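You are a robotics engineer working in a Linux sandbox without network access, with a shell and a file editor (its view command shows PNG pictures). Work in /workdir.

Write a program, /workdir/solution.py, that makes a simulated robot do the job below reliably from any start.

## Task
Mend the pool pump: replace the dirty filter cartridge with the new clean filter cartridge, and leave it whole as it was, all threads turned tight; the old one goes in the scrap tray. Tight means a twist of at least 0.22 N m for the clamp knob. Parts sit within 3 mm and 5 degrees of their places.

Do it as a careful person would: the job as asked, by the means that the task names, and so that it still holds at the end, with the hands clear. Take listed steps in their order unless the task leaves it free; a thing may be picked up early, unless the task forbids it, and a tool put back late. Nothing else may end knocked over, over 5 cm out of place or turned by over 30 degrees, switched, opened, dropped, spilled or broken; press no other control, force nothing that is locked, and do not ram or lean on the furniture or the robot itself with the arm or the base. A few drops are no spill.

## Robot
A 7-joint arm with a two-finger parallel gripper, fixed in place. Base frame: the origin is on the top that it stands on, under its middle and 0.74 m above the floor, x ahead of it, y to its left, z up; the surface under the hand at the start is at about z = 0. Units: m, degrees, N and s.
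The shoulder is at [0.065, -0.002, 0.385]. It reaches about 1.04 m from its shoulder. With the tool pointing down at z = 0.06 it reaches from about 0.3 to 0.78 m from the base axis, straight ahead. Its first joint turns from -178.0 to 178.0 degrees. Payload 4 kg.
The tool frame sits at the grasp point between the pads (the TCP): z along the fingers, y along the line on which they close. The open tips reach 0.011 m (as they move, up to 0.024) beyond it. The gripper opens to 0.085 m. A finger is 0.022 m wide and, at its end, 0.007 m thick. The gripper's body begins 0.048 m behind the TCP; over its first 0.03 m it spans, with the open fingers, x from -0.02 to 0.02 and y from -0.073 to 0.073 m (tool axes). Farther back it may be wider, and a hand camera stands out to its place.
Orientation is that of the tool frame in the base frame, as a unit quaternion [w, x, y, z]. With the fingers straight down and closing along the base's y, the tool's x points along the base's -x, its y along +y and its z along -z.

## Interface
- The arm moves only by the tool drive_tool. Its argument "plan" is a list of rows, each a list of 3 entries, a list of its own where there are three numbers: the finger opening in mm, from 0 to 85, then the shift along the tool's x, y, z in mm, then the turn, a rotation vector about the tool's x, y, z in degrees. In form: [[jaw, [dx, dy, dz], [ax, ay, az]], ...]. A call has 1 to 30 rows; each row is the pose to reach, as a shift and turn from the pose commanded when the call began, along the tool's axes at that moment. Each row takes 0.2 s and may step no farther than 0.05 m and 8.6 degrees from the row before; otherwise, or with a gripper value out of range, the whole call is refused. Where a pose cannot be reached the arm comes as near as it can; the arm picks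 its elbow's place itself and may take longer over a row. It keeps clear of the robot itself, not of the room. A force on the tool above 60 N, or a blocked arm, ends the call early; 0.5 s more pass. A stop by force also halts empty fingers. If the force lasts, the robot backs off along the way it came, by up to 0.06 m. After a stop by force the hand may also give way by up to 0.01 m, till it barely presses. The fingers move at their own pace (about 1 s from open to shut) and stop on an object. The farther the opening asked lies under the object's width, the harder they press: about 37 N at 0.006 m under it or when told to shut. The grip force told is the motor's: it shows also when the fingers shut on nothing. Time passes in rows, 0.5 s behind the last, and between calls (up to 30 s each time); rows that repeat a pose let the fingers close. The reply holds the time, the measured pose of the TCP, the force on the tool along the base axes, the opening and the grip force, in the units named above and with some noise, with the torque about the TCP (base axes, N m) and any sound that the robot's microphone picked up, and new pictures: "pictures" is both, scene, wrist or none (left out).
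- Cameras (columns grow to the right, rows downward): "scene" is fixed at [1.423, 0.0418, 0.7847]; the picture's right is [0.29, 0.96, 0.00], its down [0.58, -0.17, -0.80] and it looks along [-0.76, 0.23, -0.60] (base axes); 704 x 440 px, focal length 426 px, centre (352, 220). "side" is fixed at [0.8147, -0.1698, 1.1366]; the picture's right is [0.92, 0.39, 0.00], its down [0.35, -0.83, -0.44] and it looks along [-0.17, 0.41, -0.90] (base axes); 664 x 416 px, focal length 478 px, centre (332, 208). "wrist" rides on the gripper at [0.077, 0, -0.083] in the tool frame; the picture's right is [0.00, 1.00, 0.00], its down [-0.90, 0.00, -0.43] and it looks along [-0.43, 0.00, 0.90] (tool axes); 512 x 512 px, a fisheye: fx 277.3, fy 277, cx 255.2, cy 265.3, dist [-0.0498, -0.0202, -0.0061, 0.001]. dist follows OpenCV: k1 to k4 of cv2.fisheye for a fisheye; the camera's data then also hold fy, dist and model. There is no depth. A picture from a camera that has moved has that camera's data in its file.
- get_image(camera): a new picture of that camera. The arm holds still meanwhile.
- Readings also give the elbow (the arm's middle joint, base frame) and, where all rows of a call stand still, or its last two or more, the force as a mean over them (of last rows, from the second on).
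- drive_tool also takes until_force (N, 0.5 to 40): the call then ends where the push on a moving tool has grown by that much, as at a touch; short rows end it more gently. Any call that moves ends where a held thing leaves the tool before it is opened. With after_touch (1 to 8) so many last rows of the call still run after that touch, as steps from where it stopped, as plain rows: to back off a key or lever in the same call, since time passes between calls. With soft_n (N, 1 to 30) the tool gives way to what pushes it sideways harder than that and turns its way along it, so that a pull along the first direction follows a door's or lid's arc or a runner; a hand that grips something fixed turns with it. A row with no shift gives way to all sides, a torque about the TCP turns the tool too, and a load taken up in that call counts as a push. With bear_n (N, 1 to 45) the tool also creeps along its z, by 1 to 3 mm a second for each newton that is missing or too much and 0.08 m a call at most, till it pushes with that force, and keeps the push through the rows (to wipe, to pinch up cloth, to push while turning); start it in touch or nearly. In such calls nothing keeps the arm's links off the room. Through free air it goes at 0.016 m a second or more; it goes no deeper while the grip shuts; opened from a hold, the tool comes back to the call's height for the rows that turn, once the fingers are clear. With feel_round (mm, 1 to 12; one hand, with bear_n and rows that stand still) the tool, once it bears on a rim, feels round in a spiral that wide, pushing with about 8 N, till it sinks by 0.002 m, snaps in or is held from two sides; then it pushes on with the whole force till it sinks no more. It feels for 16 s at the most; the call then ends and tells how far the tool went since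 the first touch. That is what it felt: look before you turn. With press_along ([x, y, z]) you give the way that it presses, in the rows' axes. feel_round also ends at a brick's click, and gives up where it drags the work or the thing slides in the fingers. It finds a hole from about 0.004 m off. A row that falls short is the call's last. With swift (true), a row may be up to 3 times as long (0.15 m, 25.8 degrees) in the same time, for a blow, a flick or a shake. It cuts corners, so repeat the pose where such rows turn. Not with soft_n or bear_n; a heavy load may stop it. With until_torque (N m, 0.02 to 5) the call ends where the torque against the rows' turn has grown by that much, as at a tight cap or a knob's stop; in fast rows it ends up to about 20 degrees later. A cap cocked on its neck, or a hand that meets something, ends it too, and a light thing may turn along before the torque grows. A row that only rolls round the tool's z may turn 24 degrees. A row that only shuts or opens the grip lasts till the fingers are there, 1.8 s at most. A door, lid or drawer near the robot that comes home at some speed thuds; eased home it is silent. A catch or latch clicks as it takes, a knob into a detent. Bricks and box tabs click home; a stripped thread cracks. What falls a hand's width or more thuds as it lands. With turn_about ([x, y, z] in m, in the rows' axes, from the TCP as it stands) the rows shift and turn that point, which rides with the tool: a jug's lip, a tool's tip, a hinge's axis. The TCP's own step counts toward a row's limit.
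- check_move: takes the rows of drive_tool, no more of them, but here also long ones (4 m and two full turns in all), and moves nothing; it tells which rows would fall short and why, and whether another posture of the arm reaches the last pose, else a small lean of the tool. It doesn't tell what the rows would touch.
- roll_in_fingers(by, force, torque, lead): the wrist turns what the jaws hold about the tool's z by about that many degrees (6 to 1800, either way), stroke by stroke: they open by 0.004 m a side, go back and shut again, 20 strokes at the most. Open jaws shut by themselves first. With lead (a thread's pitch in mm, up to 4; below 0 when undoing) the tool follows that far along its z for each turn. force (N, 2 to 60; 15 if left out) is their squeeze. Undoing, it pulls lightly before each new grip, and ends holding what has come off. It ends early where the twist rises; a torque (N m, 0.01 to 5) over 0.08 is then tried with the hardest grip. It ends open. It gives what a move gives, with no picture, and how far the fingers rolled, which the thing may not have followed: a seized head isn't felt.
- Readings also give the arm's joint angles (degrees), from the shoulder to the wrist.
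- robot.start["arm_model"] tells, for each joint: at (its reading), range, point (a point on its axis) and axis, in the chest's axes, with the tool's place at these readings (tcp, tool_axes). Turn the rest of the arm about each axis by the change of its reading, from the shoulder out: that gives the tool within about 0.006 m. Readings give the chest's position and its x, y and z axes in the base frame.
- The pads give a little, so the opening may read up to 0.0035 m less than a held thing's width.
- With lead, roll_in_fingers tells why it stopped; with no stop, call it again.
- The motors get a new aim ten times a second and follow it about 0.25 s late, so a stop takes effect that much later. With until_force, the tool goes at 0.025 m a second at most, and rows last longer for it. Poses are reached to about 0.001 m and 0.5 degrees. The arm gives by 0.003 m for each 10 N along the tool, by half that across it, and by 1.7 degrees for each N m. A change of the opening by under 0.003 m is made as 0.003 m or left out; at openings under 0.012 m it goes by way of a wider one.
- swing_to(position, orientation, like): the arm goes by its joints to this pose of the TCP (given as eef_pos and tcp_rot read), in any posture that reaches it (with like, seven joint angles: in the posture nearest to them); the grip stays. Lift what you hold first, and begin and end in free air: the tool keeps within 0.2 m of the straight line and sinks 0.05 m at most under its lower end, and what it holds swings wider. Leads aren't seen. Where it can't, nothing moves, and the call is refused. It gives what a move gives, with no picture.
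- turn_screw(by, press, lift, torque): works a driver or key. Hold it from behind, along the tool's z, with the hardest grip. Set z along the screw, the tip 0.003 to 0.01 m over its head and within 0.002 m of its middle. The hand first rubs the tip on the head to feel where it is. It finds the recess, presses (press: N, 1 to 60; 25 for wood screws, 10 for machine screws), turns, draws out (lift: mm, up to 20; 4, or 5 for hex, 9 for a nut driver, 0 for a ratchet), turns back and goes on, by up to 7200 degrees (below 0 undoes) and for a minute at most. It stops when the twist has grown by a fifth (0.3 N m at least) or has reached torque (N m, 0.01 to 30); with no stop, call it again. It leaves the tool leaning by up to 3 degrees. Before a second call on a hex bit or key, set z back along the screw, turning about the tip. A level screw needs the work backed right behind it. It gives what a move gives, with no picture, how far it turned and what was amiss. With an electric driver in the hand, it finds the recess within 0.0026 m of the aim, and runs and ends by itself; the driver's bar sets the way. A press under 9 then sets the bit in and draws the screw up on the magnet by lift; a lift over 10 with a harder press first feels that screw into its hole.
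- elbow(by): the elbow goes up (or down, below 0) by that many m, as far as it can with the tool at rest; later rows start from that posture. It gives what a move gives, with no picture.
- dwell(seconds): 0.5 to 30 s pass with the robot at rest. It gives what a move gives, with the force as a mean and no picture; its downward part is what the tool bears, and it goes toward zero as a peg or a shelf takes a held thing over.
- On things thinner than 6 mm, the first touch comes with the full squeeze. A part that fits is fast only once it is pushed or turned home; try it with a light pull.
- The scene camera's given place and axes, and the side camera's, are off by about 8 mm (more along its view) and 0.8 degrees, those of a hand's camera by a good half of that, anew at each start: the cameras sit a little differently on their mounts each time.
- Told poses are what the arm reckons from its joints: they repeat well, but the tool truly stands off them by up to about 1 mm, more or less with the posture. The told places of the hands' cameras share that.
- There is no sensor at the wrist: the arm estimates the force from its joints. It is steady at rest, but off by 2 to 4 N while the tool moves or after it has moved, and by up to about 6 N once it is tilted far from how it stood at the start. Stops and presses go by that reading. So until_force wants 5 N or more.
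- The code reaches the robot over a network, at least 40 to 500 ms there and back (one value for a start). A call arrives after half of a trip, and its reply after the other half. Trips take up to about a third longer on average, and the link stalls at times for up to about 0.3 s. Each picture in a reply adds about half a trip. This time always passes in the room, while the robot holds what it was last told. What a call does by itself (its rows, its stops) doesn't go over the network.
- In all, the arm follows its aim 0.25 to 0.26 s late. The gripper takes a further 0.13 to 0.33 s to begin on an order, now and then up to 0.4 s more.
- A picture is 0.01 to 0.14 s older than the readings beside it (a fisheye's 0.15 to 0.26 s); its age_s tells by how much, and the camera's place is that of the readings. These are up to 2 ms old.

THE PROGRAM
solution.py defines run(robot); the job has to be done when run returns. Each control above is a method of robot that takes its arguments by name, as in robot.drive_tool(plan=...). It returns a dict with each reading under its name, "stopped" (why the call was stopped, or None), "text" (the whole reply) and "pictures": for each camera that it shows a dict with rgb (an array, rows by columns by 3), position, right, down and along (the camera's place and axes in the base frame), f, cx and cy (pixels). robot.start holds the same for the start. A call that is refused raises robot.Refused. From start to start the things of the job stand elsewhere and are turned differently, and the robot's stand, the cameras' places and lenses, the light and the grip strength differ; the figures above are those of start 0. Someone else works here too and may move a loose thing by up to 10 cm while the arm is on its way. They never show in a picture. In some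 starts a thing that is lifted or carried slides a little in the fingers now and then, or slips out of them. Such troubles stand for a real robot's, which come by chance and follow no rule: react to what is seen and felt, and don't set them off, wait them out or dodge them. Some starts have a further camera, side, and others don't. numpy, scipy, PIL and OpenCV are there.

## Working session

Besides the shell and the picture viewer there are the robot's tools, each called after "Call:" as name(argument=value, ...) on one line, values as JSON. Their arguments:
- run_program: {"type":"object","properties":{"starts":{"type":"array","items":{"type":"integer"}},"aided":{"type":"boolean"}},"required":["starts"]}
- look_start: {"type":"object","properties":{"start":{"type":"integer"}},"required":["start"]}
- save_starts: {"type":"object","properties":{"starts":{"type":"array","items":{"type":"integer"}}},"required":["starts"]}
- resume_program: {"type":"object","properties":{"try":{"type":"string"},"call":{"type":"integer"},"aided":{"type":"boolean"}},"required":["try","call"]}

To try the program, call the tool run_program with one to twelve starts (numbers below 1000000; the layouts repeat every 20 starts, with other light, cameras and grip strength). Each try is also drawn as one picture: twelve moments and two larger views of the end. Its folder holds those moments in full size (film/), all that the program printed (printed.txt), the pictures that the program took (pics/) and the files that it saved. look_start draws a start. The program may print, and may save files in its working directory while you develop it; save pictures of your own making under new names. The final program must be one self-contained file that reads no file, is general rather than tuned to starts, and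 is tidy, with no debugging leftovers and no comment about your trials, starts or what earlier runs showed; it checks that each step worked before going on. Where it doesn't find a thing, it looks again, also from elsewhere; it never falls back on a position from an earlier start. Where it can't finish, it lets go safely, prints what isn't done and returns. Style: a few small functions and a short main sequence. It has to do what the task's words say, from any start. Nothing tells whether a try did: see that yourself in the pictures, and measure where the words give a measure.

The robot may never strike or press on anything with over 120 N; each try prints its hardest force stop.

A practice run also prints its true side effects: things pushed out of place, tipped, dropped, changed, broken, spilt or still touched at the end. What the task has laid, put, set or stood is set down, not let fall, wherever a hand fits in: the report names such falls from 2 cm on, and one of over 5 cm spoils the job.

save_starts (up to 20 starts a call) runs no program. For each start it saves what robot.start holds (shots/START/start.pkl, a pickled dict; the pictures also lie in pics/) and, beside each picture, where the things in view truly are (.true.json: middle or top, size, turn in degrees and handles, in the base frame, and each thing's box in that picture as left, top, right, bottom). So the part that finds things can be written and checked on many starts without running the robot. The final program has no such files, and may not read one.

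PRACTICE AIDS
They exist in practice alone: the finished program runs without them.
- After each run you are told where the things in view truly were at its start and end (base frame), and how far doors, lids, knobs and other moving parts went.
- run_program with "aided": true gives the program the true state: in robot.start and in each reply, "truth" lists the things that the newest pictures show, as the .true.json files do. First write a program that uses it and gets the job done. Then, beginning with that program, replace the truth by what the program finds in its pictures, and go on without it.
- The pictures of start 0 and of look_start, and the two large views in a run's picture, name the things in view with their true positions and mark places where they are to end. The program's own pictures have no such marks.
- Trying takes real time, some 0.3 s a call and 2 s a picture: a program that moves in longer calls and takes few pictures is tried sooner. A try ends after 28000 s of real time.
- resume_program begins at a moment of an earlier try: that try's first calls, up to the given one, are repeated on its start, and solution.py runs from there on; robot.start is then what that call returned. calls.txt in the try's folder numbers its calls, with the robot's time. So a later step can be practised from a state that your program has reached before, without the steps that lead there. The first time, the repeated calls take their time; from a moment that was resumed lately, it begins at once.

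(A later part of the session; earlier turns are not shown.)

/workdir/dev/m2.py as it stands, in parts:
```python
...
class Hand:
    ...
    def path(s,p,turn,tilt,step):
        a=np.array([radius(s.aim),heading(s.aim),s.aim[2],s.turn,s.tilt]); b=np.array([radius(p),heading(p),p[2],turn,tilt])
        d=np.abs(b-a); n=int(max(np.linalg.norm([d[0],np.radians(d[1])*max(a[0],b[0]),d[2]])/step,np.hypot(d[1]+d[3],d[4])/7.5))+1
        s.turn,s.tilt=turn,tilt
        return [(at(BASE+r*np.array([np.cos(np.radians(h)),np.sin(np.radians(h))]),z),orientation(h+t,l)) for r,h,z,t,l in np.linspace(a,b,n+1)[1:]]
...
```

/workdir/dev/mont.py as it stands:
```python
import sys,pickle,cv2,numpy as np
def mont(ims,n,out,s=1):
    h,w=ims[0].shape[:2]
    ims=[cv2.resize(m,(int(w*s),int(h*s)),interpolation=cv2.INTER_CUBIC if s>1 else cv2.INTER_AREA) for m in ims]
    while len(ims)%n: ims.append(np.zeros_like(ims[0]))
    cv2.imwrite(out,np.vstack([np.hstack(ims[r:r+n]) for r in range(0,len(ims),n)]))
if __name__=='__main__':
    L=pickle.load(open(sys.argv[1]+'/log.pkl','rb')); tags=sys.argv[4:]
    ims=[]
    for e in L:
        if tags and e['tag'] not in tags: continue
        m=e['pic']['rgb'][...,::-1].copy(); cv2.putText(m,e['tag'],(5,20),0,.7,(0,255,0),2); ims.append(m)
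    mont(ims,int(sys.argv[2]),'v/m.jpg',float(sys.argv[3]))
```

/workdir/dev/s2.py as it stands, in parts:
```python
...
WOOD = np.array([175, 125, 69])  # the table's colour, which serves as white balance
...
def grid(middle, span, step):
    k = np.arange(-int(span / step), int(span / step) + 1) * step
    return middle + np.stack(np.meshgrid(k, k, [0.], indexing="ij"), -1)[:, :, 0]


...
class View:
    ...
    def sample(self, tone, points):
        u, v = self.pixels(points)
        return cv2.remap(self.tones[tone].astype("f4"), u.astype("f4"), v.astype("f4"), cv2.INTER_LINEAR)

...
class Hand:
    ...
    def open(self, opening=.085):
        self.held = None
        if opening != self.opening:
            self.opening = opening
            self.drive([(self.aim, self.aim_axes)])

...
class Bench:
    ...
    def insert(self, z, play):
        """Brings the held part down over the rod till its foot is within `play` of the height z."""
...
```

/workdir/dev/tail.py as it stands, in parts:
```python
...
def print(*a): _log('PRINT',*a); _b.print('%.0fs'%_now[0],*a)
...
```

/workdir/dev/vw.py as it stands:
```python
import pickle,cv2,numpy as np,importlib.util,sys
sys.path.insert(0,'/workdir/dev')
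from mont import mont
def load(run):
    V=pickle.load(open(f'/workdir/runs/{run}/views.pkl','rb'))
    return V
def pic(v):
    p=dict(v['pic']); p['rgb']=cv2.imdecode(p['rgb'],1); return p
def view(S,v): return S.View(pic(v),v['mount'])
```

Call:
run_program(starts=[0,1,3,6,9,13,17,22,28,35], aided=true)

```text
start 0: the program ran to its end; ended at 333 s after 205 calls; force stops 0; side effects: pool filter on the floor; picture: runs/014_start0/film.png
truly, at the start (base frame, m): clean filter cartridge middle [0.834, 0.209, 0.048], turned -107.0 degrees; filter dome middle [0.5, 0.275, 0.103], turned 0.0 degrees; clamp knob middle [0.5, 0.275, 0.172], turned 0.0 degrees; dirty filter cartridge middle [0.5, 0.275, 0.078], turned 0.0 degrees; scrap dish top [0.24, 0.275, 0.004], turned 0.0 degrees
truly, at the end (base frame, m): clean filter cartridge middle [1.843, -0.045, -0.713], turned 136.0 degrees; filter dome middle [0.385, 0.425, 0.045], turned 168.0 degrees; clamp knob middle [0.498, 0.087, 0.012], turned -84.0 degrees; dirty filter cartridge middle [0.512, 0.133, 0.026], turned 77.0 degrees; scrap dish top [0.24, 0.275, 0.004], turned 0.0 degrees; scrap tray middle [0.24, 0.275, 0.018], turned 0.0 degrees
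296s {'name': 'filter dome', 'centre': [0.385, 0.425, 0.045], 'size': [0.09, 0.09, 0.115], 'yaw': 168.0, 'tilt': 90, 'foot_top_z': [-0.017, 0.107], 'handles': [[0.375, 0.38, 0.045]]}
304s {'name': 'dirty filter cartridge', 'centre': [0.512, 0.133, 0.026], 'size': [0.054, 0.054, 0.095], 'yaw': 77.0, 'tilt': 90, 'foot_top_z': [-0.007, 0.059]}
311s {'name': 'clean filter cartridge', 'centre': [1.843, -0.045, -0.713], 'size': [0.054, 0.054, 0.095], 'yaw': 136.0, 'tilt': 90, 'foot_top_z': [-0.744, -0.682]}
end 333s feels 0

start 1: the program ran to its end; ended at 314 s after 215 calls; force stops 0; side effects: none; picture: runs/014_start1/film.png
truly, at the start (base frame, m): clean filter cartridge middle [0.749, -0.273, 0.048], turned 111.0 degrees; filter dome middle [0.513, -0.124, 0.103], turned -45.0 degrees; clamp knob middle [0.513, -0.124, 0.172], turned -45.0 degrees; dirty filter cartridge middle [0.513, -0.124, 0.078], turned -45.0 degrees; scrap dish top [0.329, 0.06, 0.004], turned -45.0 degrees
truly, at the end (base frame, m): clean filter cartridge middle [0.439, -0.201, 0.027], turned -108.0 degrees; filter dome middle [0.387, -0.524, 0.045], turned 66.0 degrees; clamp knob middle [0.648, -0.01, 0.012], turned -46.0 degrees; dirty filter cartridge middle [0.237, -0.322, 0.027], turned -137.0 degrees; scrap dish top [0.329, 0.06, 0.004], turned -45.0 degrees; scrap tray middle [0.329, 0.06, 0.018], turned -45.0 degrees
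278s {'name': 'filter dome', 'centre': [0.387, -0.524, 0.045], 'size': [0.09, 0.09, 0.115], 'yaw': 66.0, 'tilt': 90, 'foot_top_z': [-0.017, 0.107], 'handles': [[0.346, -0.506, 0.045]]}
283s {'name': 'dirty filter cartridge', 'centre': [0.237, -0.322, 0.027], 'size': [0.054, 0.054, 0.095], 'yaw': -137.0, 'tilt': 90, 'foot_top_z': [-0.011, 0.065]}
290s {'name': 'clean filter cartridge', 'centre': [0.439, -0.201, 0.027], 'size': [0.054, 0.054, 0.095], 'yaw': -108.0, 'tilt': 90, 'foot_top_z': [-0.011, 0.065]}
end 314s feels 0

start 3: the program ran to its end; ended at 352 s after 208 calls; force stops 0; side effects: pool filter is still touched; picture: runs/014_start3/film.png
truly, at the start (base frame, m): clean filter cartridge middle [0.535, 0.614, 0.048], turned -133.0 degrees; filter dome middle [0.265, 0.513, 0.103], turned 45.0 degrees; clamp knob middle [0.265, 0.513, 0.172], turned 45.0 degrees; dirty filter cartridge middle [0.265, 0.513, 0.078], turned 45.0 degrees; scrap dish top [0.081, 0.329, 0.004], turned 45.0 degrees
truly, at the end (base frame, m): clean filter cartridge middle [0.24, 0.467, 0.354], turned -118.0 degrees; filter dome middle [0.098, 0.521, 0.045], turned -68.0 degrees; clamp knob middle [0.392, 0.379, 0.012], turned -33.0 degrees; dirty filter cartridge middle [0.323, 0.444, 0.027], turned 137.0 degrees; scrap dish top [0.081, 0.329, 0.004], turned 45.0 degrees; pool pump middle [0.303, 0.551, 0.086], turned 45.0 degrees; scrap tray middle [0.081, 0.329, 0.018], turned 45.0 degrees
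get where it was sent
320s While freeing the hand: there is no room on the table.
323s While freeing the hand: there is no room on the table.
326s While freeing the hand: there is no room on the table.
334s the arm did not get where it was sent
336s While freeing the hand: there is no room on the table.
339s While freeing the hand: there is no room on the table.
342s While freeing the hand: there is no room on the table.
342s {'name': 'filter dome', 'centre': [0.098, 0.521, 0.045], 'size': [0.09, 0.09, 0.115], 'yaw': -68.0, 'tilt': 90, 'foot_top_z': [-0.005, 0.094], 'handles': [[0.055, 0.504, 0.045]]}
344s the arm did not get where it was sent
345s the arm did not get where it was sent
345s {'name': 'dirty filter cartridge', 'centre': [0.323, 0.444, 0.027], 'size': [0.054, 0.054, 0.095], 'yaw': 137.0, 'tilt': 90, 'foot_top_z': [-0.003, 0.057]}
347s the arm did not get where it was sent
348s the arm did not get where it was sent
348s {'name': 'clean filter cartridge', 'centre': [0.239, 0.47, 0.355], 'size': [0.054, 0.054, 0.095], 'yaw': -118.0, 'tilt': 46, 'foot_top_z': [0.301, 0.409]}
350s the arm did not get where it was sent
351s the arm did not get where it was sent
352s Traceback (most recent call last):
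  File "solution.py", line 723, in run
    try: _run(robot)
         ~~~~^^^^^^^
  File "solution.py", line 750, in _run
    for v in b.wide_views(): D.append((v.n,'wide',None))
             ~~~~~~~~~~~~^^
  File "solution.py", line 411, in wide_views
    yield self.look_down_on(polar(r, self.middle + angle, 0), SURVEY)
          ~~~~~~~~~~~~~~~~~^^^^^^^^^^^^^^^^^^^^^^^^^^^^^^^^^^^^^^^^^^
  File "solution.py", line 404, in look_down_on
    self.hand.travel(stand, tilt=None if self.hand.held else tilt_for(stand))
    ~~~~~~~~~~~~~~~~^^^^^^^^^^^^^^^^^^^^^^^^^^^^^^^^^^^^^^^^^^^^^^^^^^^^^^^^^
  File "solution.py", line 348, in travel
    self.go(goal, turn, tilt)
    ~~~~~~~^^^^^^^^^^^^^^^^^^
  File "solution.py", line 338, in go
    return self.drive([(polar(r, angle, z), tool_axes(angle + turn, tilt))
           ~~~~~~~~~~^^^^^^^^^^^^^^^^^^^^^^^^^^^^^^^^^^^^^^^^^^^^^^^^^^^^^
                       for r, angle, z, turn, tilt in np.linspace(here, there, rows + 1)[1:]], **limits)
                       ^^^^^^^^^^^^^^^^^^^^^^^^^^^^^^^^^^^^^^^^^^^^^^^^^^^^^^^^^^^^^^^^^^^^^^^^^^^^^^^^^
  File "solution.py", line 326, in drive
    raise Setback("the arm did not get where it was sent")
<run_path>.Setback: the arm did not get where it was sent

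end 352s feels 0

start 6: the program ran to its end; ended at 454 s after 280 calls; force stops 0; side effects: none; picture: runs/014_start6/film.png
truly, at the start (base frame, m): clean filter cartridge middle [0.309, 0.206, 0.048], turned -172.0 degrees; filter dome middle [0.275, 0.5, 0.103], turned -90.0 degrees; clamp knob middle [0.275, 0.5, 0.172], turned -90.0 degrees; dirty filter cartridge middle [0.275, 0.5, 0.078], turned -90.0 degrees; scrap dish top [0.275, 0.76, 0.004], turned -90.0 degrees; leaflet middle [0.522, 0.145, 0.133], turned -87.0 degrees
truly, at the end (base frame, m): clean filter cartridge middle [0.152, 0.482, 0.027], turned -169.0 degrees; filter dome middle [0.421, 0.462, 0.045], turned -98.0 degrees; clamp knob middle [0.099, 0.499, 0.012], turned -130.0 degrees; dirty filter cartridge middle [0.036, 0.38, 0.048], turned -153.0 degrees; scrap dish top [0.275, 0.76, 0.004], turned -90.0 degrees; pool pump middle [0.275, 0.446, 0.086], turned -90.0 degrees
249s the arm did not get where it was sent
292s the arm did not get where it was sent
336s the arm did not get where it was sent
406s {'name': 'filter dome', 'centre': [0.421, 0.462, 0.045], 'size': [0.09, 0.09, 0.115], 'yaw': -98.0, 'tilt': 90, 'foot_top_z': [-0.007, 0.097], 'handles': [[0.376, 0.468, 0.045]]}
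414s {'name': 'dirty filter cartridge', 'centre': [0.036, 0.38, 0.048], 'size': [0.054, 0.054, 0.095], 'yaw': -153.0, 'tilt': 0, 'foot_top_z': [0.0, 0.095]}
424s {'name': 'clean filter cartridge', 'centre': [0.152, 0.482, 0.027], 'size': [0.054, 0.054, 0.095], 'yaw': -169.0, 'tilt': 90, 'foot_top_z': [-0.011, 0.065]}
end 453s feels 0

start 9: the program ran to its end; ended at 416 s after 277 calls; force stops 0; side effects: none; picture: runs/014_start9/film.png
truly, at the start (base frame, m): clean filter cartridge middle [0.293, 0.254, 0.048], turned 106.0 degrees; filter dome middle [0.275, 0.5, 0.103], turned -90.0 degrees; clamp knob middle [0.275, 0.5, 0.172], turned -90.0 degrees; dirty filter cartridge middle [0.275, 0.5, 0.078], turned -90.0 degrees; scrap dish top [0.275, 0.76, 0.004], turned -90.0 degrees; pool pump middle [0.275, 0.446, 0.086], turned -90.0 degrees; leaflet middle [0.562, 0.272, 0.133], turned -90.0 degrees
truly, at the end (base frame, m): clean filter cartridge middle [0.24, 0.642, 0.048], turned 121.0 degrees; filter dome middle [0.112, 0.532, 0.061], turned -72.0 degrees; clamp knob middle [0.102, 0.497, 0.015], turned -119.0 degrees; dirty filter cartridge middle [0.01, 0.371, 0.048], turned 158.0 degrees; scrap dish top [0.275, 0.76, 0.004], turned -90.0 degrees; pool pump middle [0.275, 0.447, 0.086], turned -90.0 degrees
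232s the arm did not get where it was sent
271s the arm did not get where it was sent
312s the arm did not get where it was sent
377s {'name': 'filter dome', 'centre': [0.112, 0.532, 0.061], 'size': [0.09, 0.09, 0.115], 'yaw': -72.0, 'tilt': 70, 'foot_top_z': [-0.008, 0.131], 'handles': [[0.103, 0.491, 0.077]]}
383s {'name': 'dirty filter cartridge', 'centre': [0.01, 0.371, 0.048], 'size': [0.054, 0.054, 0.095], 'yaw': 158.0, 'tilt': 0, 'foot_top_z': [0.0, 0.095]}
389s {'name': 'clean filter cartridge', 'centre': [0.24, 0.642, 0.048], 'size': [0.054, 0.054, 0.095], 'yaw': 121.0, 'tilt': 0, 'foot_top_z': [0.0, 0.095]}
end 415s feels 0

start 13: the program ran to its end; ended at 392 s after 247 calls; force stops 0; side effects: pool filter on the floor; pool dome on the floor; pool filter old was dropped, not set down; picture: runs/014_start13/film.png
truly, at the start (base frame, m): clean filter cartridge middle [0.283, 0.154, 0.048], turned -146.0 degrees; filter dome middle [0.275, 0.5, 0.103], turned -90.0 degrees; clamp knob middle [0.275, 0.5, 0.172], turned -90.0 degrees; dirty filter cartridge middle [0.275, 0.5, 0.078], turned -90.0 degrees; scrap dish top [0.275, 0.76, 0.004], turned -90.0 degrees; leaflet middle [0.526, 0.225, 0.133], turned -87.0 degrees
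truly, at the end (base frame, m): clean filter cartridge middle [-1.801, 0.384, -0.713], turned 6.0 degrees; filter dome middle [-0.503, 0.267, -0.695], turned 97.0 degrees; clamp knob middle [0.113, 0.511, 0.012], turned -120.0 degrees; dirty filter cartridge middle [-0.072, 0.363, 0.027], turned 101.0 degrees; scrap dish top [0.275, 0.76, 0.004], turned -90.0 degrees; pool pump middle [0.275, 0.447, 0.086], turned -90.0 degrees
235s the arm did not get where it was sent
279s the arm did not get where it was sent
316s the dirty cartridge slipped out of the fingers
363s {'name': 'filter dome', 'centre': [-0.503, 0.267, -0.695], 'size': [0.09, 0.09, 0.115], 'yaw': 97.0, 'tilt': 90, 'foot_top_z': [-0.745, -0.645], 'handles': [[-0.458, 0.272, -0.695]]}
363s {'name': 'dirty filter cartridge', 'centre': [-0.072, 0.363, 0.027], 'size': [0.054, 0.054, 0.095], 'yaw': 101.0, 'tilt': 90, 'foot_top_z': [-0.001, 0.055]}
369s {'name': 'clean filter cartridge', 'centre': [-1.801, 0.384, -0.713], 'size': [0.054, 0.054, 0.095], 'yaw': 6.0, 'tilt': 90, 'foot_top_z': [-0.746, -0.68]}
end 391s feels 0

start 17: the program ran to its end; ended at 314 s after 215 calls; force stops 0; side effects: pool filter old was dropped, not set down; picture: runs/014_start17/film.png
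truly, at the start (base frame, m): clean filter cartridge middle [0.775, 0.236, 0.048], turned 70.0 degrees; filter dome middle [0.4, 0.275, 0.103], turned 0.0 degrees; clamp knob middle [0.4, 0.275, 0.172], turned 0.0 degrees; dirty filter cartridge middle [0.4, 0.275, 0.078], turned 0.0 degrees; scrap dish top [0.14, 0.275, 0.004], turned 0.0 degrees; pool pump middle [0.454, 0.275, 0.086], turned 0.0 degrees
truly, at the end (base frame, m): clean filter cartridge middle [0.196, 0.551, 0.048], turned 145.0 degrees; filter dome middle [0.362, 0.447, 0.045], turned -75.0 degrees; clamp knob middle [0.4, 0.1, 0.012], turned -79.0 degrees; dirty filter cartridge middle [0.493, 0.132, 0.027], turned 139.0 degrees; scrap dish top [0.14, 0.275, 0.004], turned 0.0 degrees; scrap tray middle [0.14, 0.275, 0.018], turned 0.0 degrees; pool pump middle [0.454, 0.275, 0.086], turned 0.0 degrees
275s {'name': 'filter dome', 'centre': [0.362, 0.447, 0.045], 'size': [0.09, 0.09, 0.115], 'yaw': -75.0, 'tilt': 90, 'foot_top_z': [-0.017, 0.107], 'handles': [[0.318, 0.435, 0.045]]}
280s {'name': 'dirty filter cartridge', 'centre': [0.493, 0.132, 0.027], 'size': [0.054, 0.054, 0.095], 'yaw': 139.0, 'tilt': 90, 'foot_top_z': [-0.01, 0.064]}
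287s {'name': 'clean filter cartridge', 'centre': [0.196, 0.551, 0.048], 'size': [0.054, 0.054, 0.095], 'yaw': 145.0, 'tilt': 0, 'foot_top_z': [0.0, 0.095]}
end 314s feels 0

start 22: the program ran to its end; ended at 324 s after 205 calls; force stops 0; side effects: pool filter old on the floor; picture: runs/014_start22/film.png
truly, at the start (base frame, m): clean filter cartridge middle [0.51, -0.364, 0.048], turned 171.0 degrees; filter dome middle [0.477, -0.088, 0.103], turned -45.0 degrees; clamp knob middle [0.477, -0.088, 0.172], turned -45.0 degrees; dirty filter cartridge middle [0.477, -0.088, 0.078], turned -45.0 degrees; scrap dish top [0.293, 0.096, 0.004], turned -45.0 degrees; scrap tray middle [0.293, 0.096, 0.018], turned -45.0 degrees; pool pump middle [0.515, -0.126, 0.086], turned -45.0 degrees
truly, at the end (base frame, m): clean filter cartridge middle [0.524, -0.412, 0.048], turned -168.0 degrees; filter dome middle [0.496, -0.277, 0.058], turned 106.0 degrees; clamp knob middle [0.538, 0.097, 0.012], turned -81.0 degrees; dirty filter cartridge middle [1.777, -1.352, -0.713], turned 149.0 degrees; scrap dish top [0.293, 0.096, 0.004], turned -45.0 degrees; scrap tray middle [0.293, 0.096, 0.018], turned -45.0 degrees; pool pump middle [0.515, -0.126, 0.086], turned -45.0 degrees
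290s {'name': 'filter dome', 'centre': [0.496, -0.277, 0.058], 'size': [0.09, 0.09, 0.115], 'yaw': 106.0, 'tilt': 0, 'foot_top_z': [0.0, 0.115], 'handles': [[0.496, -0.277, 0.103]]}
296s {'name': 'dirty filter cartridge', 'centre': [1.777, -1.352, -0.713], 'size': [0.054, 0.054, 0.095], 'yaw': 149.0, 'tilt': 90, 'foot_top_z': [-0.749, -0.677]}
296s {'name': 'clean filter cartridge', 'centre': [0.524, -0.412, 0.048], 'size': [0.054, 0.054, 0.095], 'yaw': -168.0, 'tilt': 0, 'foot_top_z': [0.0, 0.095]}
end 324s feels 0

start 28: the program ran to its end; ended at 353 s after 215 calls; force stops 0; side effects: none; picture: runs/014_start28/film.png
truly, at the start (base frame, m): clean filter cartridge middle [0.791, 0.221, 0.048], turned 91.0 degrees; filter dome middle [0.5, 0.275, 0.103], turned 0.0 degrees; clamp knob middle [0.5, 0.275, 0.172], turned 0.0 degrees; dirty filter cartridge middle [0.5, 0.275, 0.078], turned 0.0 degrees; scrap dish top [0.24, 0.275, 0.004], turned 0.0 degrees; scrap tray middle [0.24, 0.275, 0.018], turned 0.0 degrees
truly, at the end (base frame, m): clean filter cartridge middle [0.711, 0.097, 0.026], turned 165.0 degrees; filter dome middle [0.372, 0.467, 0.045], turned 150.0 degrees; clamp knob middle [0.5, 0.1, 0.012], turned -80.0 degrees; dirty filter cartridge middle [0.736, 0.001, 0.026], turned -23.0 degrees; scrap dish top [0.24, 0.275, 0.004], turned 0.0 degrees; scrap tray middle [0.24, 0.275, 0.018], turned 0.0 degrees
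303s {'name': 'filter dome', 'centre': [0.372, 0.467, 0.045], 'size': [0.09, 0.09, 0.115], 'yaw': 150.0, 'tilt': 90, 'foot_top_z': [-0.015, 0.105], 'handles': [[0.35, 0.427, 0.045]]}
311s {'name': 'dirty filter cartridge', 'centre': [0.736, 0.001, 0.026], 'size': [0.054, 0.054, 0.095], 'yaw': -23.0, 'tilt': 90, 'foot_top_z': [-0.007, 0.059]}
322s {'name': 'clean filter cartridge', 'centre': [0.711, 0.097, 0.026], 'size': [0.054, 0.054, 0.095], 'yaw': 165.0, 'tilt': 90, 'foot_top_z': [-0.007, 0.059]}
end 353s feels 0

start 35: the program ran to its end; ended at 466 s after 277 calls; force stops 0; side effects: none; picture: runs/014_start35/film.png
truly, at the start (base frame, m): clean filter cartridge middle [0.306, 0.262, 0.048], turned -174.0 degrees; filter dome middle [0.275, 0.5, 0.103], turned -90.0 degrees; clamp knob middle [0.275, 0.5, 0.172], turned -90.0 degrees; dirty filter cartridge middle [0.275, 0.5, 0.078], turned -90.0 degrees; scrap dish top [0.275, 0.76, 0.004], turned -90.0 degrees
truly, at the end (base frame, m): clean filter cartridge middle [-0.049, 0.442, 0.027], turned 133.0 degrees; filter dome middle [0.15, 0.324, 0.045], turned 154.0 degrees; clamp knob middle [0.098, 0.499, 0.012], turned -123.0 degrees; dirty filter cartridge middle [0.132, 0.606, 0.048], turned -171.0 degrees; scrap dish top [0.275, 0.76, 0.004], turned -90.0 degrees; pool pump middle [0.275, 0.446, 0.086], turned -90.0 degrees
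253s the arm did not get where it was sent
297s the arm did not get where it was sent
340s the arm did not get where it was sent
415s {'name': 'filter dome', 'centre': [0.15, 0.324, 0.045], 'size': [0.09, 0.09, 0.115], 'yaw': 154.0, 'tilt': 90, 'foot_top_z': [-0.007, 0.097], 'handles': [[0.17, 0.365, 0.045]]}
424s {'name': 'dirty filter cartridge', 'centre': [0.132, 0.606, 0.048], 'size': [0.054, 0.054, 0.095], 'yaw': -171.0, 'tilt': 0, 'foot_top_z': [0.0, 0.095]}
434s {'name': 'clean filter cartridge', 'centre': [-0.049, 0.442, 0.027], 'size': [0.054, 0.054, 0.095], 'yaw': 133.0, 'tilt': 90, 'foot_top_z': [-0.003, 0.057]}
end 466s feels 0
```

```bash
cd /workdir; cat > dev/ly.py <<'E'
import sys,glob; sys.path.insert(0,'/workdir/dev')
from vw import *
def data(S):
    out=[]
    for r in sorted(glob.glob('/workdir/runs/014_*')):
        try: D,pump=pickle.load(open(r+'/lying.pkl','rb'))
        except Exception: continue
        V=load(r.split('/')[-1]); T={}
        for n,name,t in D:
            if t: T[name]=t
        out.append((r[-7:],V,D,pump,T))
    return out
E
cat > /tmp/a.py <<'E'
import sys; sys.path.insert(0,'/workdir/dev')
from ly import *; import s2 as S
ims=[]
for r,V,D,pump,T in data(S):
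    for n,name,t in D[:6:2]:
        if t and t['tilt']==90 and 'cart' in name:
            v=view(S,V[n]); g=S.grid(np.array(t['centre']),.08,.0008)
            ims.append(np.vstack([np.clip(v.sample('rgb',g)*S.WOOD.mean(),0,255).astype('u1')]+[np.dstack([v.sample(k,g)*255]*3).astype('u1') for k in('wood','blue' if 'clean' in name else 'slate')])); print(r,name[:5],t['yaw'],end='; ')
mont([m[...,::-1] for m in ims],6,'/workdir/v/a.png')
E
python /tmp/a.py
```

```text
_start0 dirty 77.0; _start1 dirty -137.0; _start1 clean -108.0; start13 dirty 101.0; start17 dirty 139.0; start28 dirty -23.0; start28 clean 165.0; start35 clean 133.0; _start6 clean -169.0; 
```

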